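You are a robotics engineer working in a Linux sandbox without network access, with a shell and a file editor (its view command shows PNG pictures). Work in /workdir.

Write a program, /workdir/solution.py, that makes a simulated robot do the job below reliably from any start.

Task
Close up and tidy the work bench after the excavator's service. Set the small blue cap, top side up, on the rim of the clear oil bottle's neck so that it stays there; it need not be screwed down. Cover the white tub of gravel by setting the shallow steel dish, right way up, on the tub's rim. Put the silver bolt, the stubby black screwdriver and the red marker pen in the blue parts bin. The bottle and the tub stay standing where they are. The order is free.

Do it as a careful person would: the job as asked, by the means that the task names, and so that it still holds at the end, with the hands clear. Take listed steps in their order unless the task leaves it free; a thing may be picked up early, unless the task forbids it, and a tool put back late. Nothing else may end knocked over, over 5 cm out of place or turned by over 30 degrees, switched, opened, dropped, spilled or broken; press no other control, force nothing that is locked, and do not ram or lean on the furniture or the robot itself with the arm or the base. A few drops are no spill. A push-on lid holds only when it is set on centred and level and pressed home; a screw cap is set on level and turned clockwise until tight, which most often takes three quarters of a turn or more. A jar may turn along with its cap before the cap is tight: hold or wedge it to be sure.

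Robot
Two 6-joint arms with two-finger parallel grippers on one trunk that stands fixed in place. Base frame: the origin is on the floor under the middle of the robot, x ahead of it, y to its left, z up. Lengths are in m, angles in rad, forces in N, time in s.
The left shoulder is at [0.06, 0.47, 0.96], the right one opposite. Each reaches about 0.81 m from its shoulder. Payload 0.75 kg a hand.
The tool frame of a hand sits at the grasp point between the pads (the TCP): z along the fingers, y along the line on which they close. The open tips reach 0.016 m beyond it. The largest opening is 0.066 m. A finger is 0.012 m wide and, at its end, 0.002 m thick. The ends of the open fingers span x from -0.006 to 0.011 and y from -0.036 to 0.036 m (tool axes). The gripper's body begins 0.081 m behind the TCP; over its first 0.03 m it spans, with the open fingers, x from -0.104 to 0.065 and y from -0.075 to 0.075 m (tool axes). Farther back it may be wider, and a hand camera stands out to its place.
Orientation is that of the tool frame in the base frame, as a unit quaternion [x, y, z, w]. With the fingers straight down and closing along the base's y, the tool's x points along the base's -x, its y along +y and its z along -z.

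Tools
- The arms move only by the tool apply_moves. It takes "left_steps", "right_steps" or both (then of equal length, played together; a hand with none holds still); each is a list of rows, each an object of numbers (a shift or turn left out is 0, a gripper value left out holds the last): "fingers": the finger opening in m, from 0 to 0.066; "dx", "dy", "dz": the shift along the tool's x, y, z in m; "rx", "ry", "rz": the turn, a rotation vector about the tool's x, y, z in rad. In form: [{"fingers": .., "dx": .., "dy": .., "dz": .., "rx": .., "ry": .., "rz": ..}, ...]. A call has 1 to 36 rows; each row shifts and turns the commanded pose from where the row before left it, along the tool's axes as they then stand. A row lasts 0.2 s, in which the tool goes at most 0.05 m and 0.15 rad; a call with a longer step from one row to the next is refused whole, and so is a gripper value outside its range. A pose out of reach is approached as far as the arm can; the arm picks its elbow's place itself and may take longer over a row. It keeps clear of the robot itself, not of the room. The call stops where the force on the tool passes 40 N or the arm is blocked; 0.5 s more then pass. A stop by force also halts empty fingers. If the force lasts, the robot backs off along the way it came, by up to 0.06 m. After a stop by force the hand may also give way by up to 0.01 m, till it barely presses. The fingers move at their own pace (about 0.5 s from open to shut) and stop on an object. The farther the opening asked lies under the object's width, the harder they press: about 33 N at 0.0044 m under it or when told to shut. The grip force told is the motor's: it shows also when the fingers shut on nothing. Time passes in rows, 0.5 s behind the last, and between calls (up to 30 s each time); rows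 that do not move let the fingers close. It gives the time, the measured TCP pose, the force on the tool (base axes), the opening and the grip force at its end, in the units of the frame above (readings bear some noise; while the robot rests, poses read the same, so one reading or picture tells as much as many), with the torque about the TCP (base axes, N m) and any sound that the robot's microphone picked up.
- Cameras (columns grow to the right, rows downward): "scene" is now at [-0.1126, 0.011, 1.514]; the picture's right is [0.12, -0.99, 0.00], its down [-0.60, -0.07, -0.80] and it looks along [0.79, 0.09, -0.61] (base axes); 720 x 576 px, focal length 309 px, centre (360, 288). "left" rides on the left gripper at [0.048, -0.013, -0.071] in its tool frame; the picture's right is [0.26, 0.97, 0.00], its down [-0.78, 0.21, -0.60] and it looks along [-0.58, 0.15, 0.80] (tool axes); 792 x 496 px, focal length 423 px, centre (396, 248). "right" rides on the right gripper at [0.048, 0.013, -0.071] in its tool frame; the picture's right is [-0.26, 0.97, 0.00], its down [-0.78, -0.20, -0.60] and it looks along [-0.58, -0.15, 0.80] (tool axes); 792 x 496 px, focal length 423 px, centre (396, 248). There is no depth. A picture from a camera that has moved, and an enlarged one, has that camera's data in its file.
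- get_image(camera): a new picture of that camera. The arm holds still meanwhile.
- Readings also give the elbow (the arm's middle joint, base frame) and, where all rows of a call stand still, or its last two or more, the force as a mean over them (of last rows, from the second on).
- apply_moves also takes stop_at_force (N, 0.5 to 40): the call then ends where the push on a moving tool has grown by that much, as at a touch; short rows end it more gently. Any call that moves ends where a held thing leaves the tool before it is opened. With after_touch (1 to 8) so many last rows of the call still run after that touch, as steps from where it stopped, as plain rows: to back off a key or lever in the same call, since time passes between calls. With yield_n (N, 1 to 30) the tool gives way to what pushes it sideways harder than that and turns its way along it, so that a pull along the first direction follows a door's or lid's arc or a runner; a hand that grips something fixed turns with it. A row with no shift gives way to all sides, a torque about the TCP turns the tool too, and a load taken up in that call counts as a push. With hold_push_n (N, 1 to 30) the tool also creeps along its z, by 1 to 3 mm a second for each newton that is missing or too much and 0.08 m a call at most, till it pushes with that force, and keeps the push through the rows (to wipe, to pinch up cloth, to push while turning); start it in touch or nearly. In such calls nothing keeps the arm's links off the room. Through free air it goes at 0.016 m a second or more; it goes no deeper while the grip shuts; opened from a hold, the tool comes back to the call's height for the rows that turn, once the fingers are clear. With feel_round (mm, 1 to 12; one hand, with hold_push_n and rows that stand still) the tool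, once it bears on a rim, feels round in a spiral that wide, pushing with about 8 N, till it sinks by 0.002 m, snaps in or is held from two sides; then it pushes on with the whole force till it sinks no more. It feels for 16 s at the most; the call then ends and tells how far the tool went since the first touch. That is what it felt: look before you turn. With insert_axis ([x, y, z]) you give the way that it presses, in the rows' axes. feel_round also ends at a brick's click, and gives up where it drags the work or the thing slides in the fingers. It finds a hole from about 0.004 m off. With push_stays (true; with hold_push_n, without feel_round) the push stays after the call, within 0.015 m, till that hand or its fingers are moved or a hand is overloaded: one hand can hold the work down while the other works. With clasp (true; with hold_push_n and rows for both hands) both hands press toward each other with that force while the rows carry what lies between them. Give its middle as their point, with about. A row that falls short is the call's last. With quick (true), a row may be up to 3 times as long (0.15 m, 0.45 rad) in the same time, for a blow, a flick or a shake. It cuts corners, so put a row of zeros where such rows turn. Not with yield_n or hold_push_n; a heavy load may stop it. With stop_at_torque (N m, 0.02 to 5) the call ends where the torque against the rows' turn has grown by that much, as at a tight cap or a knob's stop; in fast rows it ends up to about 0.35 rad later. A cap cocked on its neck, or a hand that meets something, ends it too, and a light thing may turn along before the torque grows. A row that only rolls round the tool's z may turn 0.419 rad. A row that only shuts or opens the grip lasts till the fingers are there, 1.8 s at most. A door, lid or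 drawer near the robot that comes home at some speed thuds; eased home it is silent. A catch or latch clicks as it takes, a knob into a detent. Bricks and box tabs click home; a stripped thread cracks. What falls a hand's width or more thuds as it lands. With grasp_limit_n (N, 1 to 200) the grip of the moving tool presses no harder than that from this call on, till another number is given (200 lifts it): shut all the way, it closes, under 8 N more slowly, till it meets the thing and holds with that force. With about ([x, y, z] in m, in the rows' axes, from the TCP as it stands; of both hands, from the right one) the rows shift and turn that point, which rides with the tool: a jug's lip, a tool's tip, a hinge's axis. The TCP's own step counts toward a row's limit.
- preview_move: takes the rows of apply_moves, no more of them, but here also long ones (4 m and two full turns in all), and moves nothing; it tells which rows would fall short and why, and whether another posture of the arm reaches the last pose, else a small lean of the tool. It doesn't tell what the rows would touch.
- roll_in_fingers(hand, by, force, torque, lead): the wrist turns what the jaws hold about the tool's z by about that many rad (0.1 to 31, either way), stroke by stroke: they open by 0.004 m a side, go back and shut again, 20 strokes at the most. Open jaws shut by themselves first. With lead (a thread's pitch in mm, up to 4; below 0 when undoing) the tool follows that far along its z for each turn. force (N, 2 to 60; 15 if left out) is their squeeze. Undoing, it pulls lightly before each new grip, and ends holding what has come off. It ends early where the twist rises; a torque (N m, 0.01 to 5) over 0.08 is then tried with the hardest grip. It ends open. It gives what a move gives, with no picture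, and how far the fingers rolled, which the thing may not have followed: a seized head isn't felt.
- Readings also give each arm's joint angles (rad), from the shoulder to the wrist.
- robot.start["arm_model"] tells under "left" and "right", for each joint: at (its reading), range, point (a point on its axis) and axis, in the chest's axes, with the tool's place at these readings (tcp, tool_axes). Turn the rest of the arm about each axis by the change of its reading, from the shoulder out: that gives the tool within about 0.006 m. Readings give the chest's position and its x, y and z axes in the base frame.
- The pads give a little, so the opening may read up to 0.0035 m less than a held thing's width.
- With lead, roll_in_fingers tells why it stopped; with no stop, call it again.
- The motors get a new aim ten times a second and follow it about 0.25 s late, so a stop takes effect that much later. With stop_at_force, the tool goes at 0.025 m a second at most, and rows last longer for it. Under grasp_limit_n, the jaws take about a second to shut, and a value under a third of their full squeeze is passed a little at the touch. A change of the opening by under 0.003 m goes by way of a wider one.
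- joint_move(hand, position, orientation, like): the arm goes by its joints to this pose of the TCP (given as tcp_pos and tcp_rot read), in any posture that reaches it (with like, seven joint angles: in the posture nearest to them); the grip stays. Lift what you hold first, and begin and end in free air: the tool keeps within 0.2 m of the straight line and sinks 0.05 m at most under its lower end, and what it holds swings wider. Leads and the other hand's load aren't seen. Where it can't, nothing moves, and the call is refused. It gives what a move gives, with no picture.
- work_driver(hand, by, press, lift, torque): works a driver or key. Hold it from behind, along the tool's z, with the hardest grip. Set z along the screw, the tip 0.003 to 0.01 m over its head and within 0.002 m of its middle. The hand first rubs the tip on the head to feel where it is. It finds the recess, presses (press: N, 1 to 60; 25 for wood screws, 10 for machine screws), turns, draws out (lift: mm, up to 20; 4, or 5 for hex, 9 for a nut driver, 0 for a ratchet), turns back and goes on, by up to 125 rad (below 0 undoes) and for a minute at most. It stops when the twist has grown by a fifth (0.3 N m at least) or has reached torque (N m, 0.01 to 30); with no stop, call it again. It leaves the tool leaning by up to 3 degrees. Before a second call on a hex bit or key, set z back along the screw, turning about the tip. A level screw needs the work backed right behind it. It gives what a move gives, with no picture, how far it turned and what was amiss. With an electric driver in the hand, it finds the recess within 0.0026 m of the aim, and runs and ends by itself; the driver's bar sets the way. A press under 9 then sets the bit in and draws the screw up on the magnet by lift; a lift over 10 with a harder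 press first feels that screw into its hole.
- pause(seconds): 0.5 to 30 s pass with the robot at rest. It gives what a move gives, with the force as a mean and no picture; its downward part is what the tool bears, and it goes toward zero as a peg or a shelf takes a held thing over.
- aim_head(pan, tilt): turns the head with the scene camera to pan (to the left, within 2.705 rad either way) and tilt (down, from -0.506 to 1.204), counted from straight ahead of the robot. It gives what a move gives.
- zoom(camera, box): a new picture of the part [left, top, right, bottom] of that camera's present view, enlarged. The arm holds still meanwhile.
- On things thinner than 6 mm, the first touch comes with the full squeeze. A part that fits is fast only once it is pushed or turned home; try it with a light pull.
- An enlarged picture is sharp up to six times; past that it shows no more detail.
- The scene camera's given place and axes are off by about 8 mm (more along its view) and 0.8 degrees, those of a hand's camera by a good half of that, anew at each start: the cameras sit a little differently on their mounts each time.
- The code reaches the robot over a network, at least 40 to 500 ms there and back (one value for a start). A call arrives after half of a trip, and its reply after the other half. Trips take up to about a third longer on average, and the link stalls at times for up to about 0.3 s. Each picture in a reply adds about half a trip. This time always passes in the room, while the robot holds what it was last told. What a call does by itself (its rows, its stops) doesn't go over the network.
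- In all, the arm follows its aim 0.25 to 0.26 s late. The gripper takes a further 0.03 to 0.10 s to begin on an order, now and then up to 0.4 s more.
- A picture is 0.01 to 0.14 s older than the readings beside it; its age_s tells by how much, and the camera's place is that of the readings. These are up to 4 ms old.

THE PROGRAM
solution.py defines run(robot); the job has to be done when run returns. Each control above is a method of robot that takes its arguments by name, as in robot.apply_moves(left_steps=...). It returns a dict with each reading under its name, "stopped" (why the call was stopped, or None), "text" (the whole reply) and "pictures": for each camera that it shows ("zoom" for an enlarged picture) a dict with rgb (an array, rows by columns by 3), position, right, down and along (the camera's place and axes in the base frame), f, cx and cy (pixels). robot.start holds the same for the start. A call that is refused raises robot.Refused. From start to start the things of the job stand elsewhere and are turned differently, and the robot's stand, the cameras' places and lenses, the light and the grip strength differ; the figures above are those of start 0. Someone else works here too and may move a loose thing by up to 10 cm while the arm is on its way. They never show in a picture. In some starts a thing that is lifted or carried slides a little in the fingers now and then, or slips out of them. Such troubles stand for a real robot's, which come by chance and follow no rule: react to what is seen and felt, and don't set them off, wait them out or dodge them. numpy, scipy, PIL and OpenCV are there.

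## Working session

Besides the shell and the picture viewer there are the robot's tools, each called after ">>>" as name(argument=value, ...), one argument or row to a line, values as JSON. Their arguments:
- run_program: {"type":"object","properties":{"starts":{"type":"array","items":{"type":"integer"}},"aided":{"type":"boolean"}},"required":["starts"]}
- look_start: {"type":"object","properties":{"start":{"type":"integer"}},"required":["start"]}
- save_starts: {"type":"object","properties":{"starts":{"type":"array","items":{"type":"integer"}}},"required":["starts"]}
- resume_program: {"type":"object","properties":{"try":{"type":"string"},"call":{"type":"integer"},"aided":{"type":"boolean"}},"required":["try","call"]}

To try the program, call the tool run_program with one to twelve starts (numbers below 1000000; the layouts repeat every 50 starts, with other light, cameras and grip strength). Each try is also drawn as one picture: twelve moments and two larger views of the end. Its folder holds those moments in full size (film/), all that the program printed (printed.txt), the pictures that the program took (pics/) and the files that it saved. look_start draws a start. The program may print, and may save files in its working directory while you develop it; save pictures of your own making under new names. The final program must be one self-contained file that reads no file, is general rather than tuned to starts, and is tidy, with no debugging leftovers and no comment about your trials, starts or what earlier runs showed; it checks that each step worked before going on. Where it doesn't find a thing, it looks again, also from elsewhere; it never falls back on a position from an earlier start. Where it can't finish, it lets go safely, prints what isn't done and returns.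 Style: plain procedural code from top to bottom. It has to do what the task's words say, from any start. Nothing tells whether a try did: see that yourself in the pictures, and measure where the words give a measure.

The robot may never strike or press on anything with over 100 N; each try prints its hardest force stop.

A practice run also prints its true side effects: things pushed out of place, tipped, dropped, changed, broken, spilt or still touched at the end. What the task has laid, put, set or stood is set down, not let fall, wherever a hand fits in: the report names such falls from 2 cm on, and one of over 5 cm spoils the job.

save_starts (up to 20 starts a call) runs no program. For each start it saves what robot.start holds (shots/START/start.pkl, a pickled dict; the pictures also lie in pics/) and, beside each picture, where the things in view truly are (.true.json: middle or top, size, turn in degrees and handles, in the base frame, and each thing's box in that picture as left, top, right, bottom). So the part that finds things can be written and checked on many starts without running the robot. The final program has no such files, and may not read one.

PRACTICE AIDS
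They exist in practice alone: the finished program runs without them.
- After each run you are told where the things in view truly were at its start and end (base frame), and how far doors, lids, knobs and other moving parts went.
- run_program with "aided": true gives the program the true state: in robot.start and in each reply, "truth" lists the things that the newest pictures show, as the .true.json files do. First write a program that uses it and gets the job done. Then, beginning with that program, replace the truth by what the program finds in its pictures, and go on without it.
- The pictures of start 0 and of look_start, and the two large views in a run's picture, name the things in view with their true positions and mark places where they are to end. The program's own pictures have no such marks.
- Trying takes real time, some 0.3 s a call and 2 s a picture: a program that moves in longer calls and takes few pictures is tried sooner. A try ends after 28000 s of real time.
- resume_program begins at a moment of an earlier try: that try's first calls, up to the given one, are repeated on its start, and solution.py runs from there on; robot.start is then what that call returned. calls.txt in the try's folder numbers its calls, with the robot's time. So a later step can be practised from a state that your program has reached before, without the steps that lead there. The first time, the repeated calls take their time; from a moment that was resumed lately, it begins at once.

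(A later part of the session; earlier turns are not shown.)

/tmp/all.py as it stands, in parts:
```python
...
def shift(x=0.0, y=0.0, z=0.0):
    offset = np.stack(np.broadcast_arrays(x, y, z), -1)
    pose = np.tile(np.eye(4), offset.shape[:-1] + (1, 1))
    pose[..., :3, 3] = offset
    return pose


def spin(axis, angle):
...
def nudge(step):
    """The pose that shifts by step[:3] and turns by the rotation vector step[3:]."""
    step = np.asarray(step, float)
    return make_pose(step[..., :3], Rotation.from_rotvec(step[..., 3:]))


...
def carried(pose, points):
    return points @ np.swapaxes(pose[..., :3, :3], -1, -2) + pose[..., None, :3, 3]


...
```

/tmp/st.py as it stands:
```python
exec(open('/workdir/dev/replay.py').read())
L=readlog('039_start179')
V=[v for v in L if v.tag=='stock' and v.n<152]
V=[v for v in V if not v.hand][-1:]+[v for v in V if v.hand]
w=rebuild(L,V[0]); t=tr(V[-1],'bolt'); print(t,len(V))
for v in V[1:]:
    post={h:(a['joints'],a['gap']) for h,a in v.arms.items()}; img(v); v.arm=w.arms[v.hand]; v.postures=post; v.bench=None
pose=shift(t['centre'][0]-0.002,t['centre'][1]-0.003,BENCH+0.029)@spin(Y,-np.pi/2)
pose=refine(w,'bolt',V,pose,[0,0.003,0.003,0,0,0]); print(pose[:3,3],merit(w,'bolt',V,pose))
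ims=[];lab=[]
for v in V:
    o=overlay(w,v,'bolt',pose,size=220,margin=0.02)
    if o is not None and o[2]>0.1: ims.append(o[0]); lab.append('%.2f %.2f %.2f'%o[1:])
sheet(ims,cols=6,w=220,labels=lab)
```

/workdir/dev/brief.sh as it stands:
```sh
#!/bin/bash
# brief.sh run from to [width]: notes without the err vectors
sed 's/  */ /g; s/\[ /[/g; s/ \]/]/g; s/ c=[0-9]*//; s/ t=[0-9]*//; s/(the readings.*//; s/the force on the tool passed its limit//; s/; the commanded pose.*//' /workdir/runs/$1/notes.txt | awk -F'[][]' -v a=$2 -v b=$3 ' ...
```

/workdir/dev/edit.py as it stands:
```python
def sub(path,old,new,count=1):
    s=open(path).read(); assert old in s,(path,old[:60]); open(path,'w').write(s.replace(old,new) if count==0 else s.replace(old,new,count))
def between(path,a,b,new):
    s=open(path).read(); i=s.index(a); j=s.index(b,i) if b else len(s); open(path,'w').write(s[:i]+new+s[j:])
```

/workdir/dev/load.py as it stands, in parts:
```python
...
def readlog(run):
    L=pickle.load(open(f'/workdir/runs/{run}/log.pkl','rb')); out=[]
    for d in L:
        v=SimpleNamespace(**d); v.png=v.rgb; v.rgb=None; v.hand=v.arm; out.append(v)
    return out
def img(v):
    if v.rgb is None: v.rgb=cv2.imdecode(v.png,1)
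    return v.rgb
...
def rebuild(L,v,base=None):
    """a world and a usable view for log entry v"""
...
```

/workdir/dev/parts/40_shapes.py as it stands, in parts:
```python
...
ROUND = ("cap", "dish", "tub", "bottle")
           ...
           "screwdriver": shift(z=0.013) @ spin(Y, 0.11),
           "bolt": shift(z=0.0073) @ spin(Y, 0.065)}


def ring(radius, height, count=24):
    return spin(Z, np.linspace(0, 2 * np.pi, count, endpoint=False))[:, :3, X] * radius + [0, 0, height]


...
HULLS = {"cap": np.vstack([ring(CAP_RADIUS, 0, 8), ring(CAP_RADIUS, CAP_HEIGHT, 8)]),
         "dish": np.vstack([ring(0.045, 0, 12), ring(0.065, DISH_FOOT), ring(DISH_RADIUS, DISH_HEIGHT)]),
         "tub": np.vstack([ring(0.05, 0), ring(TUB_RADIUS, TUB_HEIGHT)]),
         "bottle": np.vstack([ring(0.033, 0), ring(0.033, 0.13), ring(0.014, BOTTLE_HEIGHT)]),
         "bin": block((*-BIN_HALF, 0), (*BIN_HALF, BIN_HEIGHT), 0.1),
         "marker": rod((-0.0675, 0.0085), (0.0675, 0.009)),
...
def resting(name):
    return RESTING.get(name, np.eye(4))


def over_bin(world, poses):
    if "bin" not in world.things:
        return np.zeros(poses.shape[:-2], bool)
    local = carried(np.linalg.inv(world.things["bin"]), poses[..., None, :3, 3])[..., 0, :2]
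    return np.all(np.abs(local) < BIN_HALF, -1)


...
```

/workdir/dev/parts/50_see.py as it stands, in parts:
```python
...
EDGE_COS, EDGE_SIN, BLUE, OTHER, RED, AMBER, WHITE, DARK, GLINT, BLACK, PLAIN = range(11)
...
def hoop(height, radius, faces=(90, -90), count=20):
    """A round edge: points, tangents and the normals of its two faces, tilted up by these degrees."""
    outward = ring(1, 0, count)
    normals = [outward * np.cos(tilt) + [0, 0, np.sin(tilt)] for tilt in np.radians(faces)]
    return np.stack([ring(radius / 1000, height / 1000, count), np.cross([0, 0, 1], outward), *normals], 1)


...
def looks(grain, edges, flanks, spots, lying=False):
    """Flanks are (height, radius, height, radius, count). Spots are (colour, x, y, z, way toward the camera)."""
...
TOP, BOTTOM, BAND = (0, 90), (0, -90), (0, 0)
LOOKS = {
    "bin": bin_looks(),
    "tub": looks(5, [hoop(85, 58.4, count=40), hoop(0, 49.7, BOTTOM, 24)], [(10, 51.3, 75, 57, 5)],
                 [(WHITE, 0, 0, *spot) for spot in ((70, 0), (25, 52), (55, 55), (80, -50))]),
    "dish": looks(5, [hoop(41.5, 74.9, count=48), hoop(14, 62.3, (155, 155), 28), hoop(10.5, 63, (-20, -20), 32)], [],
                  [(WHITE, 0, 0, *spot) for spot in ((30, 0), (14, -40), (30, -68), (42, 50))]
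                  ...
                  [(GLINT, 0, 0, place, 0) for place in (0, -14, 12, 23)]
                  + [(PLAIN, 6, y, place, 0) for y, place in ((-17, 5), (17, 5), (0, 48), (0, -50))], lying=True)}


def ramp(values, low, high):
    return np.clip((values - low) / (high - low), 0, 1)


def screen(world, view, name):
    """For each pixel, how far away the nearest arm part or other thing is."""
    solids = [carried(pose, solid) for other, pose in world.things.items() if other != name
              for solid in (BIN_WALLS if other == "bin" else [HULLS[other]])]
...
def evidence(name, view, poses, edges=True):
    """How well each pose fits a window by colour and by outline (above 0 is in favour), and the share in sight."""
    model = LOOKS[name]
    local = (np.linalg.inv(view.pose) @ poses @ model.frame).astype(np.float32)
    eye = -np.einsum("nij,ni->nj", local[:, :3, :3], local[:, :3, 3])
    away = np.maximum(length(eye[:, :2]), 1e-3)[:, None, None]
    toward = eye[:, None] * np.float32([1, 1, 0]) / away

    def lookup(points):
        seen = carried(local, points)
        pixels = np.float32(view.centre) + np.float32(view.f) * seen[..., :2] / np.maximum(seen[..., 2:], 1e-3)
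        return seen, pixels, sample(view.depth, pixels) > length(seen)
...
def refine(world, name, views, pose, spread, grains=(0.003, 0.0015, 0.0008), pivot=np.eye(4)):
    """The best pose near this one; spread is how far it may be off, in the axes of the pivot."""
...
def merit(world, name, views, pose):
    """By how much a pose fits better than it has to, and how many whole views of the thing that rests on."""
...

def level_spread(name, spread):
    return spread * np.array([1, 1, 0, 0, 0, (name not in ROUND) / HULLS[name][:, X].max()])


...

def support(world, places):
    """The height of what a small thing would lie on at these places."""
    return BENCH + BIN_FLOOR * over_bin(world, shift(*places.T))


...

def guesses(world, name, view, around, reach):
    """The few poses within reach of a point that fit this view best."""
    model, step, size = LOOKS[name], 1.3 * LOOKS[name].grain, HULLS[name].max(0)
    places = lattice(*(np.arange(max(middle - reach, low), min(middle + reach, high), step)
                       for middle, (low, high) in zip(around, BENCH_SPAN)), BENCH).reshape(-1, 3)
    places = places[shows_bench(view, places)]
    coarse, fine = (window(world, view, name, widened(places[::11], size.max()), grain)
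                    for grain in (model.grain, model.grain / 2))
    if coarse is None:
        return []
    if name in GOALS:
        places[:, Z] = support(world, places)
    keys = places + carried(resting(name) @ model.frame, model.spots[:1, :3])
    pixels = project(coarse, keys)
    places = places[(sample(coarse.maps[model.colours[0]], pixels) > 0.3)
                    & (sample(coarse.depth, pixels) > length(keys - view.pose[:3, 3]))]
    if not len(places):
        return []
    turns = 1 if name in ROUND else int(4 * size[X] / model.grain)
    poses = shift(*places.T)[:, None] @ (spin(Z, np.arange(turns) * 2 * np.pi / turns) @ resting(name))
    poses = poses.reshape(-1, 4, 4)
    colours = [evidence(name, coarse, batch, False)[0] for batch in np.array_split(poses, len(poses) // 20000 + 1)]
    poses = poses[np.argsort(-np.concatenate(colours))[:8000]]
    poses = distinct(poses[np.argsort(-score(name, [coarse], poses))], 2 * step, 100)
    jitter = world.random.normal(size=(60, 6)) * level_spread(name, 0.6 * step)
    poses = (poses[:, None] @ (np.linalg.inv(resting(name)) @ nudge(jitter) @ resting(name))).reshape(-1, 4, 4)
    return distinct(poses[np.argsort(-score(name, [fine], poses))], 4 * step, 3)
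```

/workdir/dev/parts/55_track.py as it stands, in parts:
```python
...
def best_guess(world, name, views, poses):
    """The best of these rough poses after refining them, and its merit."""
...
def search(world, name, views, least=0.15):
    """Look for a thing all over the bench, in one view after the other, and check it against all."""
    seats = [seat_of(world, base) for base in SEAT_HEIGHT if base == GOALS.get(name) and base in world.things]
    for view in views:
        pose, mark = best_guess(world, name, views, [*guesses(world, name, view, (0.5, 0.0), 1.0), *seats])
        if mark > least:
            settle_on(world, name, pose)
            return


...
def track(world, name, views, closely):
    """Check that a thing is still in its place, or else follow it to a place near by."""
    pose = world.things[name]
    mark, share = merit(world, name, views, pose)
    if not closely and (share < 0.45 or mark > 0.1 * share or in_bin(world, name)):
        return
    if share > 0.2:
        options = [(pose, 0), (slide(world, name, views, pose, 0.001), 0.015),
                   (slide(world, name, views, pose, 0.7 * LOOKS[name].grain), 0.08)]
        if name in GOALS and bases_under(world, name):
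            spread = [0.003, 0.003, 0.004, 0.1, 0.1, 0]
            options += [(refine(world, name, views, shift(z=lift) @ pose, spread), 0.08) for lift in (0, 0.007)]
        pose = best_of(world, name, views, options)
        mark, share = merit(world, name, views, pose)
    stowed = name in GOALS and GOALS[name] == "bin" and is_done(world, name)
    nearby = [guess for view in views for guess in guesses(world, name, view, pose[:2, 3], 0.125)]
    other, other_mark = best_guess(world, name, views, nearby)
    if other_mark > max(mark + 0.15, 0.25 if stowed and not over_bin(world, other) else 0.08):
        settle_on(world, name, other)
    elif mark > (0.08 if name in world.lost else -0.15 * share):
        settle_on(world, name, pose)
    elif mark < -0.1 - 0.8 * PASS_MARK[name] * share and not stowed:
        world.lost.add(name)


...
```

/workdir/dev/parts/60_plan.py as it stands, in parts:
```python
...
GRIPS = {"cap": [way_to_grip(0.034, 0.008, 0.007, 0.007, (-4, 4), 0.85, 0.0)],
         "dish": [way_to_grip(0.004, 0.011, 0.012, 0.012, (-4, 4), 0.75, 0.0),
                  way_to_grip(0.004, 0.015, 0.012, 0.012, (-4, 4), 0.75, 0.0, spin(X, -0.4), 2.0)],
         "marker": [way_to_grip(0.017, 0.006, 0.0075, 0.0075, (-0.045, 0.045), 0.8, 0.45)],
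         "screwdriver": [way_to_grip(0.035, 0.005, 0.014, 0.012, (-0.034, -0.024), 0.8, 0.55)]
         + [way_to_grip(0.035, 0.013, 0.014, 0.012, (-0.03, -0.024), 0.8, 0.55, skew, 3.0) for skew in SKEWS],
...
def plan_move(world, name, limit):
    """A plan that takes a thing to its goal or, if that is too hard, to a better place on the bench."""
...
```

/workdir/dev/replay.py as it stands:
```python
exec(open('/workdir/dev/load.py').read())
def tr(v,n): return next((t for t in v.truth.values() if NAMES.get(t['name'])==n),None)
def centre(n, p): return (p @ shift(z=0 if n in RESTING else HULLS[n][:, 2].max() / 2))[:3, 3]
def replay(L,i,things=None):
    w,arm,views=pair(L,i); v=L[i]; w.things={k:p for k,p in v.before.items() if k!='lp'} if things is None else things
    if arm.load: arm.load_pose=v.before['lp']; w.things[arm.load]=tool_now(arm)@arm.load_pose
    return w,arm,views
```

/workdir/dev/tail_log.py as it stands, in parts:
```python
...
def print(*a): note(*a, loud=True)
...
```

```bash
cd /workdir/dev; cat parts/10_geometry.py parts/20_arm.py
```

```text
# ---------------------------------------------------------------- geometry

def shift(x=0.0, y=0.0, z=0.0):
    offset = np.stack(np.broadcast_arrays(x, y, z), -1)
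    pose = np.tile(np.eye(4), offset.shape[:-1] + (1, 1))
    pose[..., :3, 3] = offset
    return pose


def spin(axis, angle):
    i, j = (axis + 1) % 3, (axis + 2) % 3
    pose = np.tile(np.eye(4), np.shape(angle) + (1, 1))
    pose[..., i, i] = pose[..., j, j] = np.cos(angle)
    pose[..., j, i] = np.sin(angle)
    pose[..., i, j] = -np.sin(angle)
    return pose


def make_pose(position, rotation):
    pose = shift(*np.moveaxis(np.asarray(position, float), -1, 0))
    pose[..., :3, :3] = rotation.as_matrix()
    return pose


def nudge(step):
    """The pose that shifts by step[:3] and turns by the rotation vector step[3:]."""
    step = np.asarray(step, float)
    return make_pose(step[..., :3], Rotation.from_rotvec(step[..., 3:]))


def step_between(start, end):
    """The inverse of nudge: what leads from one pose to the other, in the first one's axes."""
    change = np.linalg.inv(start) @ end
    return np.concatenate([change[..., :3, 3], Rotation.from_matrix(change[..., :3, :3]).as_rotvec()], -1)


def carried(pose, points):
    return points @ np.swapaxes(pose[..., :3, :3], -1, -2) + pose[..., None, :3, 3]


def length(vectors):
    return np.sqrt(np.sum(np.square(vectors), -1))


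def lattice(*axes):
    return np.stack(np.meshgrid(*axes, indexing="ij"), -1)


def project(view, points):
    local = (points - view.pose[:3, 3]) @ view.pose[:3, :3]
    return view.centre + view.f * local[..., :2] / np.maximum(local[..., 2:], 1e-4)


def sight(view, pixels):
    """The directions of pixels in the camera's own axes."""
    slope = (pixels - view.centre) / view.f
    return np.concatenate([slope, np.ones_like(slope[..., :1])], -1)


def meet_level(camera, directions, height):
    """Where lines of sight from a camera pose meet the level plane at this height."""
    origin = camera[..., None, :3, 3]
    along = carried(camera, directions) - origin
    return origin + along * (height - origin[..., 2:]) / np.minimum(along[..., 2:], -1e-3)


def sample(image, pixels):
    """An image's values at a list or a table of pixels; zero outside it."""
    pixels = np.clip(pixels, -9, 9999).astype(np.float32)
    if pixels.ndim == 2:
        return ndimage.map_coordinates(image, pixels.T[::-1], order=1)
    return cv2.remap(image, pixels[..., 0], pixels[..., 1], cv2.INTER_LINEAR)


def in_frame(view, pixels, margin=2):
    size = np.array(view.rgb.shape[1::-1])
    return np.all((pixels > margin) & (pixels < size - 1 - margin), -1)


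# ---------------------------------------------------------------- the arms

SHOULDER = {"left": (0.06, 0.47, 0.96), "right": (0.06, -0.47, 0.96)}
UPPER_ARM, FOREARM, WRIST_TO_TCP = 0.30585, 0.300, 0.1997
JOINT_LOW = np.array([-1.6, -1.2, 0.0, -2.0, 0.3, -2.92])
JOINT_HIGH = np.array([1.6, 1.36, 2.6, 2.0, 2.1, 2.92])
LEAST_BEND, STRETCHED = 0.32, 0.9
DOWN = spin(Y, np.pi)
FULL_GAP = 0.066
JOINT_SAG = np.array([0, 0.01, 0.005, 0, 0, 0])


def arm_frames(hand, joints):
    """The poses of the elbow, the wrist and the tool."""
    waist, shoulder, elbow, twist, bend, roll = np.moveaxis(joints, -1, 0)
    upper = shift(*SHOULDER[hand]) @ spin(Z, waist) @ spin(Y, shoulder) @ shift(z=UPPER_ARM)
    fore = upper @ spin(Y, elbow) @ shift(z=FOREARM)
    return upper, fore, fore @ spin(Z, twist) @ spin(Y, bend) @ spin(Z, roll) @ shift(z=WRIST_TO_TCP)


def wrist_offset(hand, tool):
    return tool[..., :3, 3] - WRIST_TO_TCP * tool[..., :3, Z] - SHOULDER[hand]


def arm_joints(hand, tool, least_bend=0.0):
    """The joint angles, elbow up, that bring the tool to this pose or as near as they can."""
    wrist = wrist_offset(hand, tool)
    cosine = (length(wrist) ** 2 - UPPER_ARM ** 2 - FOREARM ** 2) / (2 * UPPER_ARM * FOREARM)
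    elbow = np.arccos(np.clip(cosine, -1, np.cos(least_bend)))
    shoulder = (np.arctan2(length(wrist[..., :2]), wrist[..., Z])
                - np.arctan2(FOREARM * np.sin(elbow), UPPER_ARM + FOREARM * np.cos(elbow)))
    waist = np.arctan2(wrist[..., Y], wrist[..., X])
    rest = spin(Y, -shoulder - elbow) @ spin(Z, -waist) @ tool
    return np.stack([waist, shoulder, elbow, np.arctan2(rest[..., 1, 2], rest[..., 0, 2]),
                     np.arccos(np.clip(rest[..., 2, 2], -1, 1)),
                     np.arctan2(rest[..., 2, 1], -rest[..., 2, 0])], -1)


def true_tool(arm, joints):
    """Where the tool really is at these joint readings, by the arm's calibrated errors."""
    return shift(*arm.error[6:9]) @ arm_frames(arm.hand, joints + arm.error[:6])[2]


def joints_for(arm, tool):
    """The joint readings at which the tool really is at this pose. The elbow is never stretched out."""
    return arm_joints(arm.hand, shift(*-arm.error[6:9]) @ tool, LEAST_BEND) - arm.error[:6]


def tool_now(arm):
    return true_tool(arm, arm.joints)


def read_tool(reply, hand):
    return make_pose(reply[hand + "_tcp_pos"], Rotation.from_quat(reply[hand + "_tcp_rot"]))


def new_arm(hand, start):
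    tool = read_tool(start, hand)
    joints = arm_joints(hand, tool)
    return SimpleNamespace(hand=hand, joints=joints, command=joints, reading=tool,
                           reading_error=np.zeros(6), reading_checks=0.3 * np.eye(6, 7),
                           gap=start[hand + "_finger_gap"], error=np.zeros(15), sightings=[],
                           mount=np.linalg.inv(tool) @ new_view(start["pictures"][hand]).pose,
                           bench=None, load=None, load_pose=None)


def play(world, arm, rows):
    """Send rows to one arm and take in the readings."""
    try:
        reply = world.robot.apply_moves(**{arm.hand + "_steps": rows})
    except world.robot.Refused as refusal:
        raise Setback(f"a move of the {arm.hand} arm was refused: {refusal}") from refusal
    arm.reading = read_tool(reply, arm.hand)
    arm.joints = arm_joints(arm.hand, shift(*arm.reading_error[:3]) @ arm.reading @ shift(*arm.reading_error[3:]))
    arm.gap = reply[arm.hand + "_finger_gap"]
    if reply["stopped"]:
        arm.command = arm.joints
        raise Setback(f"the {arm.hand} arm was stopped: {reply['stopped']}")


def slack(joints):
    """How far friction lets each joint trail its command; at the shoulder this grows with the reach."""
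    reach = UPPER_ARM * np.sin(joints[1]) + FOREARM * np.sin(joints[1] + joints[2])
    return np.array([2, 2 + 34 * reach, 6, 2, 2, 2]) / 1000


def rows_along(hand, commands, speed):
    """Evenly paced rows for apply_moves that lead through these joint commands."""
    tools = arm_frames(hand, commands)[2]
    steps = step_between(tools[:-1], tools[1:])
    sizes = [length(steps[:, :3]), 0.35 * length(steps[:, 3:]), 0.3 * length(np.diff(commands, axis=0))]
    travel = np.r_[0, np.cumsum(np.max(sizes, 0) + 1e-9)]
    count = int(travel[-1] / (0.2 * speed)) + 1
    shares = np.ones(count) if count < 4 else np.r_[0.3, 0.7, np.ones(count - 2), 0.7, 0.3]
    marks = np.r_[0, np.cumsum(shares)] * travel[-1] / count
    tools = arm_frames(hand, np.stack([np.interp(marks, travel, column) for column in commands.T], -1))[2]
    return [dict(zip(("dx", "dy", "dz", "rx", "ry", "rz"), step))
            for step in step_between(tools[:-1], tools[1:]).tolist()]


def drive(world, arm, path, speed):
    """Move through these joint readings, leading each joint by its slack in its way of turning."""
    commands, heading = [arm.command], np.zeros(6)
    turned_at = farthest = arm.joints
    for joints in path:
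        turning = (np.abs(joints - farthest) > 0.001) & (np.sign(joints - farthest) != heading)
        heading = np.where(turning, np.sign(joints - farthest), heading)
        turned_at = np.where(turning, farthest, turned_at)
        farthest = np.where((joints - farthest) * heading > 0, joints, farthest)
        commands.append(np.where(heading == 0, arm.command, joints - JOINT_SAG + heading * slack(joints)))
    rows = rows_along(arm.hand, np.array(commands), speed)
    for first in range(0, len(rows), 36):
        play(world, arm, rows[first:first + 36])
    # Moves are relative, so the command that the robot really holds is inferred from the readings.
    lead, limit = commands[-1] + JOINT_SAG - arm.joints, slack(arm.joints)
    sliding = (arm.joints - turned_at) * heading > 0.003
    lead = np.where(sliding, 0.25 * lead + 0.75 * heading * limit, np.clip(lead, -limit, limit))
    arm.command = arm.joints - JOINT_SAG + lead


def follow(world, arm, path, speed, restarts=5):
    """Drive along a path. While a stretched arm lifts, friction alone can read as a force; then it goes on."""
    path = np.array(path)
    try:
        drive(world, arm, path, speed)
    except Setback as setback:
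        reached = length(path - arm.joints).argmin()
        shoulder = path[max(reached - 2, 0):reached + 3, 1]
        if not (restarts and "force" in str(setback) and shoulder[-1] < shoulder[0] and arm.joints[2] < STRETCHED):
            raise
        follow(world, arm, path[reached:], speed, restarts - 1)


def straight(arm, start, end):
    """The joint readings along a straight line between two tool poses."""
    step = step_between(start, end)
    count = int(max(length(step[:3]) / 0.006, length(step[3:]) / 0.04)) + 1
    return joints_for(arm, start @ nudge(np.linspace(0, 1, count + 1)[1:, None] * step))


def move_straight(world, arm, tool, speed=0.05):
    follow(world, arm, straight(arm, tool_now(arm), tool), speed)


def settle(world, arm, tool, within):
    """Bring the tool to a pose close by and correct it until the readings agree, but never force it."""
    corrected = 0.0
    for moves in range(6):
        miss = step_between(tool_now(arm), tool)
        if corrected > 0.008 or (length(miss[:3]) < within * (1 + moves / 8) and length(miss[3:]) < 0.03):
            return
        corrected += length(miss[:3]) * (moves > 0)
        move_straight(world, arm, tool)


def set_fingers(world, arm, gap):
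    play(world, arm, [{"fingers": float(gap)}])
```

```bash
cd /workdir/dev; ls /workdir/runs | tr '\n' ' ' | cut -c1-3000; echo; cat > /tmp/c88.py <<'E'
exec(open('/workdir/dev/replay.py').read())
L=readlog('030_start88')
last=None
for i,v in enumerate(L):
    t=tr(v,'cap')
    if t and t['name'] in v.fresh:
        k=(tuple(np.round(t['centre'],3)),t['tilt'])
        if k!=last: print(i,v.n,v.tag,v.hand,t); last=k
E
python /tmp/c88.py | cut -c1-330 | tail -8
```

```text
003_start0 004_start0 005_start0 006_start0 006_start1 007_start13 007_start2 007_start5 008_start15 008_start19 008_start23 008_start3 008_start8 008_start9 010_start3 011_start0 011_start1 011_start11 011_start13 011_start16 011_start19 011_start2 011_start4 011_start6 011_start7 011_start8 011_start9 012_start4 013_start4 014_start4 015_start0 015_start4 015_start7 016_start13 016_start19 016_start4 016_start9 017_start17 017_start19 017_start2 017_start21 017_start28 017_start29 018_start19 018_start21 018_start30 018_start9 019_start9 020_start9 021_start9 022_start19 022_start9 023_start9 024_start19 024_start30 024_start4 024_start9 025_start50 025_start51 025_start55 025_start56 025_start57 025_start58 025_start60 025_start61 025_start62 025_start64 025_start65 025_start66 026_start53 026_start68 026_start70 026_start72 026_start73 026_start74 026_start75 026_start76 026_start77 026_start81 026_start82 026_start83 027_start52 027_start67 027_start69 027_start71 027_start78 027_start79 027_start80 027_start84 027_start85 027_start86 027_start87 027_start88 028_start102 028_start119 028_start133 028_start138 028_start52 028_start69 028_start88 028_start89 029_start138 030_start138 030_start188 030_start56 030_start61 030_start73 030_start77 030_start83 030_start88 032_start88 033_start88 034_start138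 034_start188 034_start56 034_start75 034_start77 034_start80 034_start83 034_start88 035_start77 036_start77 037_start77 038_start77 039_start152 039_start166 039_start171 039_start173 039_start175 039_start177 039_start178 039_start179 039_start180 039_start182 039_start183 039_start238 

151 375 bottle right {'name': 'lid', 'centre': [0.675, -0.282, 1.116], 'size': [0.034, 0.034, 0.016], 'yaw': -121.0, 'tilt': 24, 'foot_top_z': [1.099, 1.133]}
153 383 bottle right {'name': 'lid', 'centre': [0.677, -0.281, 1.108], 'size': [0.034, 0.034, 0.016], 'yaw': -167.0, 'tilt': 2, 'foot_top_z': [1.099, 1.116]}
154 384 bottle None {'name': 'lid', 'centre': [0.677, -0.281, 1.107], 'size': [0.034, 0.034, 0.016], 'yaw': -167.0, 'tilt': 2, 'foot_top_z': [1.099, 1.116]}
155 387 bottle right {'name': 'lid', 'centre': [0.676, -0.281, 1.099], 'size': [0.034, 0.034, 0.016], 'yaw': -167.0, 'tilt': 1, 'foot_top_z': [1.09, 1.107]}
157 402 cap right {'name': 'lid', 'centre': [0.675, -0.285, 1.089], 'size': [0.034, 0.034, 0.016], 'yaw': -153.0, 'tilt': 44, 'foot_top_z': [1.068, 1.111]}
167 423 bottle right {'name': 'lid', 'centre': [0.675, -0.284, 1.118], 'size': [0.034, 0.034, 0.016], 'yaw': -148.0, 'tilt': 44, 'foot_top_z': [1.097, 1.14]}
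168 424 bottle None {'name': 'lid', 'centre': [0.675, -0.284, 1.119], 'size': [0.034, 0.034, 0.016], 'yaw': -148.0, 'tilt': 44, 'foot_top_z': [1.097, 1.141]}
169 438 stock None {'name': 'lid', 'centre': [0.822, -0.032, 0.908], 'size': [0.034, 0.034, 0.016], 'yaw': -4.0, 'tilt': 0, 'foot_top_z': [0.9, 0.916]}
```

```bash
cd /workdir/runs; for r in 0[2-3]*_start*; do if [ -f $r/notes.txt ]; then grep -h "not in the fingers" $r/notes.txt | sed "s/.*Setback: the //; s/ is not.*//" | uniq | tr '\n' ',' | sed "s/^\(.\+\)$/$r \1\n/"; fi; done
```

```text
025_start61 marker,
026_start53 bolt,
027_start88 marker,
```

```bash
cd /workdir/runs; ls 039_start179; for r in 02[5-9]_start* 03*_start*; do if [ -f $r/notes.txt ]; then grep -h "Setback" $r/notes.txt | grep -v "was stopped" | sed "s/.*Setback: the //; s/\.$//" | uniq | tr '\n' ';' | sed "s/^\(.\+\)$/$r \1\n/" | cut -c1-220; fi; done; for r in 039_start179; do cat $r/printed.txt | head -20; done
```

```text
calls.txt
film
film.png
log.pkl
notes.txt
pics
printed.txt
solution.py
025_start50 bolt is not between the fingers;bolt has to be gripped in another way;
025_start61 marker is not in the fingers;screwdriver is not where it was expected;
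026_start53 bolt has to be gripped in another way;bolt is not in the fingers;
026_start75 cap did not stay where it was put;
027_start52 marker cannot be set down there with this grip;
027_start78 bolt is not between the fingers;bolt has to be gripped in another way;
027_start80 cap did not stay where it was put;cap is not between the fingers;
027_start88 marker is not in the fingers;
028_start138 dish cannot be set down there with this grip;cap cannot be set down there with this grip;
028_start88 dish cannot be set down there with this grip;
030_start188 dish cannot be set down there with this grip;cap did not stay where it was put;cap cannot be set down there with this grip;
030_start88 cap did not stay where it was put;
034_start138 dish cannot be set down there with this grip;dish has to be gripped in another way;
034_start188 screwdriver is not where it was expected;dish cannot be set down there with this grip;dish is not where it was expected;
034_start56 marker is not where it was expected;
034_start88 dish cannot be set down there with this grip;
039_start152 marker is not where it was expected;
039_start177 marker is not where it was expected;
039_start178 bolt is not between the fingers;bolt has to be gripped in another way;
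[120 t=235 c=60] Setback: the left arm was stopped: stopped in row 13 (left hand): the held thing left the tool; the commanded pose is now the measured one.
[336 t=658 c=218] Not done: the bolt is not in the bin.
[336 t=658 c=218] end: real 1425 views 131
```

```bash
cd /workdir/runs; for r in 01[5-9]_start* 02*_start* 03*_start*; do if [ -f $r/notes.txt ]; then n=$(grep -n "Setback.*held thing left" $r/notes.txt | cut -d: -f1); for k in $n; do echo -n "$r:"; head -$k $r/notes.txt | grep PLAN | tail -1 | awk '{printf "%s/%s  ", $5,$7}'; done; fi; done; echo; cd /workdir/dev; ./brief.sh 039_start179 95 200 230 | grep -v "settle\|fingers"
```

```text
016_start13:dish/tub  017_start21:marker/bin  025_start61:marker/bin  026_start76:dish/tub  027_start52:dish/tub  027_start69:screwdriver/bin  027_start78:screwdriver/bin  027_start84:bolt/bin  030_start56:marker/bin  030_start56:screwdriver/bin  030_start56:bolt/bin  030_start61:dish/tub  030_start88:marker/bin  030_start88:cap/bottle  039_start179:bolt/bin  039_start180:bolt/bin  039_start180:dish/tub  
[99] look 41 tcp [560. 304. 986.] gap 45.2 | screwdriver 0.13/0.4 0.11/1.0 moved 3.4mm 0d err [-1.1 -1.4 -2.] z 920 tilt 0 
[99] PLAN bolt left bin g0 cost 1.79 worst 0.87 lean 22.00
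[104] look 43 tcp [401. 16. 1034.] gap 20.0 | bolt 0.03/0.0 0.36/1.0 moved 0.0mm 0d err [-3.4 -2.2 -1.7] z 909 tilt 0 
[107] look 45 tcp [402. 14. 946.] gap 20.0 | bolt 0.16/0.9 0.16/0.7 moved 0.2mm 0d err [-3.6 -2.3 -1.7] z 909 tilt 0 
[110] look 47 tcp [404. 12. 923.] gap 20.0 | bolt -0.03/1.0 0.12/0.6 moved 0.0mm 0d err [-3.6 -2.3 -1.7] z 909 tilt 0 
[119] look 49 tcp [407. 15. 936.] gap 8.4 | bin 0.00/0.0 0.17/0.6 moved 0.0mm 0d err [-0.5 -1.4 0.5] z 962 tilt 0 | bolt 0.02/0.4 0.04/0.5 moved 0.7mm 2d err [-5.6 -2. -1.6] z 923 tilt 1 
[120] TEXT stopped in row 13 (left hand): the held thing left the tool
[120] Setback: the left arm was stopped: stopped in row 13 (left hand): the held thing left the tool
[151] search bolt LOST
[177] search bolt LOST
[177] search bolt 0.14/1.0 err [399.9 -726.8 -20.7] z 928 tilt 94
[177] stock set() {'marker': True, 'screwdriver': True, 'bolt': False, 'dish': False, 'cap': False}
[177] PLAN bolt NONE
[177] PLAN bolt NONE
[177] DRAW for bolt None
[177] PLAN dish left bench g0 cost 2.56 worst 0.42 lean 36.00
[181] look 68 tcp [537. 58. 1042.] gap 25.8 | dish 0.01/0.3 0.31/0.7 moved 0.0mm 0d err [-1.7 -2.5 0.] z 921 tilt 0 {'bolt'}
[186] look 70 tcp [538. 57. 964.] gap 25.8 | dish 0.15/0.4 0.08/0.4 moved 0.0mm 0d err [-1.7 -2.5 0.] z 921 tilt 0 {'bolt'}
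[189] look 72 tcp [544. 57. 942.] gap 25.8 | dish 0.06/0.4 0.07/0.4 moved 0.0mm 0d err [-1.7 -2.5 0.] z 921 tilt 0 {'bolt'}
[194] look 74 tcp [547. 56. 950.] gap 2.4 | dish 0.14/0.2 0.03/0.4 moved 2.3mm 1d err [-3.4 -3.5 1.3] z 932 tilt 1 {'bolt'}
[197] look 76 tcp [484. 31. 966.] gap 2.4 | dish 0.12/0.2 0.04/0.4 moved 1.0mm 1d err [-2.9 -3.6 0.8] z 950 tilt 2 {'bolt'}
```

```bash
cd /workdir/dev; python /tmp/st.py
```

```text
{'name': 'bolt', 'centre': [0.441, 0.025, 0.928], 'size': [0.058, 0.02, 0.017], 'yaw': -99.0, 'tilt': 94, 'foot_top_z': [0.899, 0.958]} 7
[0.437 0.024 0.929] (np.float64(-0.8956189347690352), np.float64(5.0))
```

View /tmp/m.png

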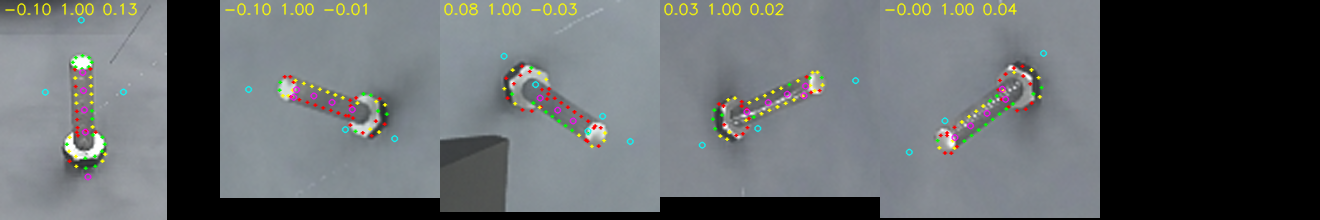

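```bash
cd /workdir/dev; ./brief.sh 039_start179 290 400 200 | grep -v "settle\|fingers\|look"; cp -r parts /tmp/parts_v7; python - <<'E'
import sys; sys.path.insert(0,'/workdir/dev')
from edit import sub, between
p='parts/40_shapes.py'
sub(p,'''           "bolt": shift(z=0.0073) @ spin(Y, 0.065)}
''','''           "bolt": shift(z=0.0073) @ spin(Y, 0.065)}
# A bolt that has fallen may also stand on its head.
ON_HEAD = shift(z=0.029) @ spin(Y, -np.pi / 2)
''',1)
sub(p,'''def over_bin(''','''def on_head(name, pose):
    return name == "bolt" and pose[2, X] > 0.95


def over_bin(''',1)
p='parts/50_see.py'
sub(p,'''(0, 48), (0, -50))], lying=True)}
''','''(0, 48), (0, -50))], lying=True)}
BOLT_ON_HEAD = looks(2.5, [hoop(-29, 9, BOTTOM, 12), hoop(-22.6, 8.4, TOP, 16), hoop(29, 4.5, TOP, 12)],
                     [(-10, 4.6, 22, 4.6, 4)],
                     [(GLINT, 0, 0, 29, 0), (GLINT, 0, 0, -22.6, 6.5), (BLACK, 0, 0, -27, 9.5)]
                     + [(PLAIN, *point, 0) for point in ring(16, 29, 3)], lying=True)


def looks_in(name, pose):
    return BOLT_ON_HEAD if on_head(name, pose) else LOOKS[name]
''',1)
sub(p,'''    model = LOOKS[name]
    local = (np''','''    model = looks_in(name, poses[0])
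    local = (np''',1)
between(p,'def level_spread','def support','''def level_spread(name, pose, spread):
    turns = name not in ROUND and not on_head(name, pose)
    return spread * np.array([1, 1, 0, 0, 0, turns / HULLS[name][:, X].max()])


def slide(world, name, views, pose, spread):
    """Refine the pose of a thing that lies or stands still: it can only shift sideways and turn."""
    grain, stance = LOOKS[name].grain, ON_HEAD if on_head(name, pose) else resting(name)
    grains = [max(spread, grain / 2), max(spread / 2, grain / 3), grain / 4]
    return refine(world, name, views, pose, level_spread(name, pose, spread), grains, np.linalg.inv(stance))


''')
sub(p,'''def guesses(world, name, view, around, reach):
    """The few poses within reach of a point that fit this view best."""
    model, step, size = LOOKS[name], 1.3''','''def guesses(world, name, view, stance, around, reach):
    """The few poses in this stance and within reach of a point that fit this view best."""
    model, step, size = looks_in(name, stance), 1.3''',1)
sub(p,'carried(resting(name) @ model.frame, model.spots','carried(stance @ model.frame, model.spots',1)
sub(p,'turns = 1 if name in ROUND else','turns = 1 if name in ROUND or on_head(name, stance) else',1)
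sub(p,'2 * np.pi / turns) @ resting(name))','2 * np.pi / turns) @ stance)',1)
sub(p,'level_spread(name, 0.6 * step)','level_spread(name, stance, 0.6 * step)',1)
sub(p,'(np.linalg.inv(resting(name)) @ nudge(jitter) @ resting(name))','(np.linalg.inv(stance) @ nudge(jitter) @ stance)',1)
p='parts/55_track.py'
sub(p,'''    for view in views:
        pose, mark = best_guess(world, name, views, [*guesses(world, name, view, (0.5, 0.0), 1.0), *seats])
''','''    stances = [resting(name)] + [ON_HEAD] * (name == "bolt")
    for view in views:
        poses = [pose for stance in stances for pose in guesses(world, name, view, stance, (0.5, 0.0), 1.0)]
        pose, mark = best_guess(world, name, views, poses + seats)
''',1)
sub(p,'guesses(world, name, view, pose[:2, 3], 0.125)','guesses(world, name, view, resting(name), pose[:2, 3], 0.125)',1)
E
diff -r /tmp/parts_v7 parts | head -40; python /tmp/st.py; cat find2.py
```

```text
[295] PLAN bolt NONE
[295] PLAN bolt NONE
[295] DRAW for bolt None
[295] PLAN cap right bottle g0 cost 0.02 worst 0.11 lean 11.00
[327] PLAN bolt NONE
[327] PLAN bolt NONE
[327] DRAW for bolt None
[327] PLAN bolt NONE
[327] PLAN bolt NONE
[327] DRAW for bolt None
[336] stock set() {'marker': True, 'screwdriver': True, 'bolt': False, 'dish': True, 'cap': True}
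[336] PLAN bolt NONE
[336] PLAN bolt NONE
[336] DRAW for bolt None
[336] PLAN bolt NONE
[336] PLAN bolt NONE
[336] DRAW for bolt None
[336] Not done: the bolt is not in the bin.
[336] end: real 1425 views 131
diff -r /tmp/parts_v7/40_shapes.py parts/40_shapes.py
27a28,29
> # A bolt that has fallen may also stand on its head.
> ON_HEAD = shift(z=0.029) @ spin(Y, -np.pi / 2)
75a78,81
> 
> 
> def on_head(name, pose):
>     return name == "bolt" and pose[2, X] > 0.95
diff -r /tmp/parts_v7/50_see.py parts/50_see.py
76a77,84
> BOLT_ON_HEAD = looks(2.5, [hoop(-29, 9, BOTTOM, 12), hoop(-22.6, 8.4, TOP, 16), hoop(29, 4.5, TOP, 12)],
>                      [(-10, 4.6, 22, 4.6, 4)],
>                      [(GLINT, 0, 0, 29, 0), (GLINT, 0, 0, -22.6, 6.5), (BLACK, 0, 0, -27, 9.5)]
>                      + [(PLAIN, *point, 0) for point in ring(16, 29, 3)], lying=True)
> 
> 
> def looks_in(name, pose):
>     return BOLT_ON_HEAD if on_head(name, pose) else LOOKS[name]
147c155
<     model = LOOKS[name]
---
>     model = looks_in(name, poses[0])
227,228c235,237
< def level_spread(name, spread):
<     return spread * np.array([1, 1, 0, 0, 0, (name not in ROUND) / HULLS[name][:, X].max()])
---
> def level_spread(name, pose, spread):
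>     turns = name not in ROUND and not on_head(name, pose)
>     return spread * np.array([1, 1, 0, 0, 0, turns / HULLS[name][:, X].max()])
233c242
<     grain = LOOKS[name].grain
---
>     grain, stance = LOOKS[name].grain, ON_HEAD if on_head(name, pose) else resting(name)
235c244
<     return refine(world, name, views, pose, level_spread(name, spread), grains, np.linalg.inv(resting(name)))
---
>     return refine(world, name, views, pose, level_spread(name, pose, spread), grains, np.linalg.inv(stance))
263,265c272,274
< def guesses(world, name, view, around, reach):
{'name': 'bolt', 'centre': [0.441, 0.025, 0.928], 'size': [0.058, 0.02, 0.017], 'yaw': -99.0, 'tilt': 94, 'foot_top_z': [0.899, 0.958]} 7
[0.438 0.024 0.929] (np.float64(0.7297111472913196), np.float64(5.0))
exec(open('/workdir/dev/replay.py').read())
import os
runs=[os.path.basename(p) for p in sorted(glob.glob('/workdir/runs/'+sys.argv[1]))]
for r in runs[int(sys.argv[2])::2]:
    L=readlog(r); V=[v for v in L if v.tag=='survey']; V=V[-1:]+V[:-1] if V[0].hand else V
    w=rebuild(L,V[0]); w.things={}; w.lost=set(LOOKS); line=r[4:]; E={}
    for v in V[1:]:
        post={h:(a['joints'],a['gap']) for h,a in v.arms.items()}; img(v); v.arm=w.arms[v.hand]; v.postures=post; v.bench=None
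    for n in LOOKS:
        search(w,n,V)
        if n in w.lost: line+=f' |{n[:4]} LOST'; continue
        m,s=merit(w,n,V,w.things[n]); t=tr(V[0],n); E[n]=(centre(n,w.things[n])-t['centre'])[:2]*1000 if t else np.full(2,np.nan)
        line+=f' |{n[:4]} {m/s:.2f} {merit(w,n,V[:1],w.things[n])[0]:5.2f}'
    mid=np.nanmedian(list(E.values()),0); print(line,' err',np.array([length(e-mid) for e in E.values()]).round(0),flush=True)
```

View /tmp/m.png

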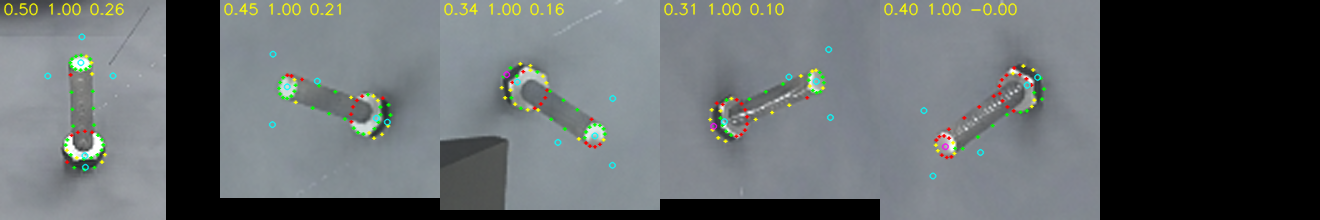

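```bash
cd /workdir/dev; cat > /tmp/st2.py <<'E'
exec(open('/workdir/dev/replay.py').read())
L=readlog('039_start179')
for lo,hi in ((0,152),(152,178)):
    V=[v for v in L if v.tag=='stock' and lo<=v.n<hi]
    V=[v for v in V if not v.hand][-1:]+[v for v in V if v.hand]
    w=rebuild(L,V[0]); 
    for v in V[1:]:
        post={h:(a['joints'],a['gap']) for h,a in v.arms.items()}; img(v); v.arm=w.arms[v.hand]; v.postures=post; v.bench=None
    w.lost={'bolt'}; t=time.time(); search(w,'bolt',V); print(len(V),w.lost,w.things['bolt'][:3,3],w.things['bolt'][2,0],merit(w,'bolt',V,w.things['bolt']),time.time()-t)
    for v in V:
        g=guesses(w,'bolt',v,ON_HEAD,(0.5,0),1.0); print(v.hand,[(p[:2,3].round(3).tolist(),round(merit(w,'bolt',[v],p)[0],2)) for p in g])
w.failures=[]; w.second_legs={}; w.free_area = ConvexHull(np.vstack([carried(pose, HULLS[name])[:, :2] for name, pose in w.things.items()]))
for a in w.arms.values(): a.load=None
p=plan_move(w,'bolt',1.03); print(p and (p.arm.hand,p.site,p.cost,p.worst,[g is p.grip for g in GRIPS['bolt']],(w.things['bolt']@p.tool)))
E
cat > /tmp/st3.py <<'E'
exec(open('/workdir/dev/replay.py').read())
import os
runs=[os.path.basename(p) for p in sorted(glob.glob('/workdir/runs/'+sys.argv[1]))]
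for r in runs:
    L=readlog(r); V=[v for v in L if v.tag=='survey']; V=V[-1:]+V[:-1] if V[0].hand else V
    k=next(v for v in L if v.tag!='survey')
    w=rebuild(L,V[0]); w.things=dict(k.things); w.lost=set()
    for v in V[1:]:
        post={h:(a['joints'],a['gap']) for h,a in v.arms.items()}; img(v); v.arm=w.arms[v.hand]; v.postures=post; v.bench=None
    M=[];S=[]
    for v in V[::2]:
        g=list(guesses(w,'bolt',v,ON_HEAD,(0.5,0),1.0))
        p,m=best_guess(w,'bolt',V[::2],g); M.append((round(m,2),p[:2,3].round(2).tolist())); S.append(round(best_guess(w,'bolt',[v],g)[1],2))
    print(r,max(M),'single',max(S),flush=True)
E
python /tmp/st2.py & python /tmp/st3.py '039_start1[5-7]*'; wait
```

```text
039_start152 (np.float64(0.08), [0.54, -0.26]) single 0.1
7 set() [0.438 0.024 0.929] 1.0 (np.float64(0.7312515583776291), np.float64(5.0)) 27.406749963760376
None [([0.438, 0.024], np.float64(0.36)), ([0.639, 0.111], np.float64(0.14)), ([0.717, -0.003], np.float64(0.03))]
left [([0.438, 0.024], np.float64(0.24)), ([0.576, -0.216], np.float64(0.11)), ([0.599, -0.207], np.float64(0.09))]
left [([0.618, 0.008], np.float64(0.12)), ([0.698, 0.066], np.float64(0.07)), ([0.732, -0.324], np.float64(0.07))]
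left [([0.439, 0.024], np.float64(0.15)), ([0.618, -0.205], np.float64(0.05)), ([0.591, -0.205], np.float64(0.0))]
right [([0.438, 0.023], np.float64(0.06)), ([0.459, -0.279], np.float64(0.05)), ([0.679, 0.648], np.float64(-0.01))]
right [([0.658, 0.041], np.float64(0.11)), ([0.612, 0.085], np.float64(0.1)), ([0.575, 0.042], np.float64(-0.08))]
right [([0.439, 0.022], np.float64(0.1)), ([0.806, 0.356], np.float64(0.04)), ([0.563, 0.087], np.float64(0.02))]
9 set() [0.439 0.024 0.929] 1.0 (np.float64(0.30885700853097986), np.float64(3.0)) 10.57718014717102
None [([0.438, 0.024], np.float64(0.36)), ([0.638, 0.112], np.float64(0.13)), ([0.718, -0.003], np.float64(0.04))]
left [([0.545, 0.317], np.float64(0.02)), ([0.635, 0.582], np.float64(-0.11)), ([0.334, 0.291], np.float64(-0.18))]
left [([0.368, 0.572], np.float64(0.03)), ([0.492, 0.453], np.float64(0.03)), ([0.484, 0.465], np.float64(0.02))]
left [([0.556, 0.253], np.float64(-0.04)), ([0.317, 0.476], np.float64(0.04)), ([0.478, 0.208], np.float64(-0.11))]
left [([0.44, 0.023], np.float64(0.12)), ([0.658, 0.029], np.float64(0.12)), ([0.591, 0.057], np.float64(0.02))]
right [([0.755, -0.654], np.float64(-0.16)), ([0.784, -0.605], np.float64(-0.17)), ([0.352, -0.423], np.float64(-0.17))]
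right [([0.469, -0.475], np.float64(0.08)), ([0.785, -0.656], np.float64(-0.18)), ([0.488, -0.459], np.float64(0.06))]
right [([0.475, -0.236], np.float64(0.01)), ([0.605, -0.16], np.float64(0.08)), ([0.617, -0.242], np.float64(0.03))]
right [([0.439, 0.024], np.float64(0.02)), ([0.672, 0.059], np.float64(0.11)), ([0.579, 0.089], np.float64(0.1))]
('left', 'bin', np.float64(4.818027420377173), np.float64(0.9877230018377304), [True, False, False, False, False], array([[ 0.664, -0.034,  0.747,  0.426],
       [-0.024, -0.999, -0.024,  0.024],
       [ 0.747, -0.002, -0.664,  0.939],
       [ 0.   ,  0.   ,  0.   ,  1.   ]]))
039_start166 (np.float64(0.15), [0.67, 0.13]) single 0.15
039_start171 (np.float64(0.13), [0.66, 0.07]) single 0.16
039_start173 (np.float64(0.13), [0.66, 0.12]) single 0.15
039_start175 (np.float64(0.15), [0.62, -0.2]) single 0.17
039_start177 (np.float64(0.03), [0.67, 0.06]) single 0.13
039_start178 (np.float64(0.14), [0.7, 0.08]) single 0.13
039_start179 (np.float64(0.14), [0.47, -0.38]) single 0.14
```

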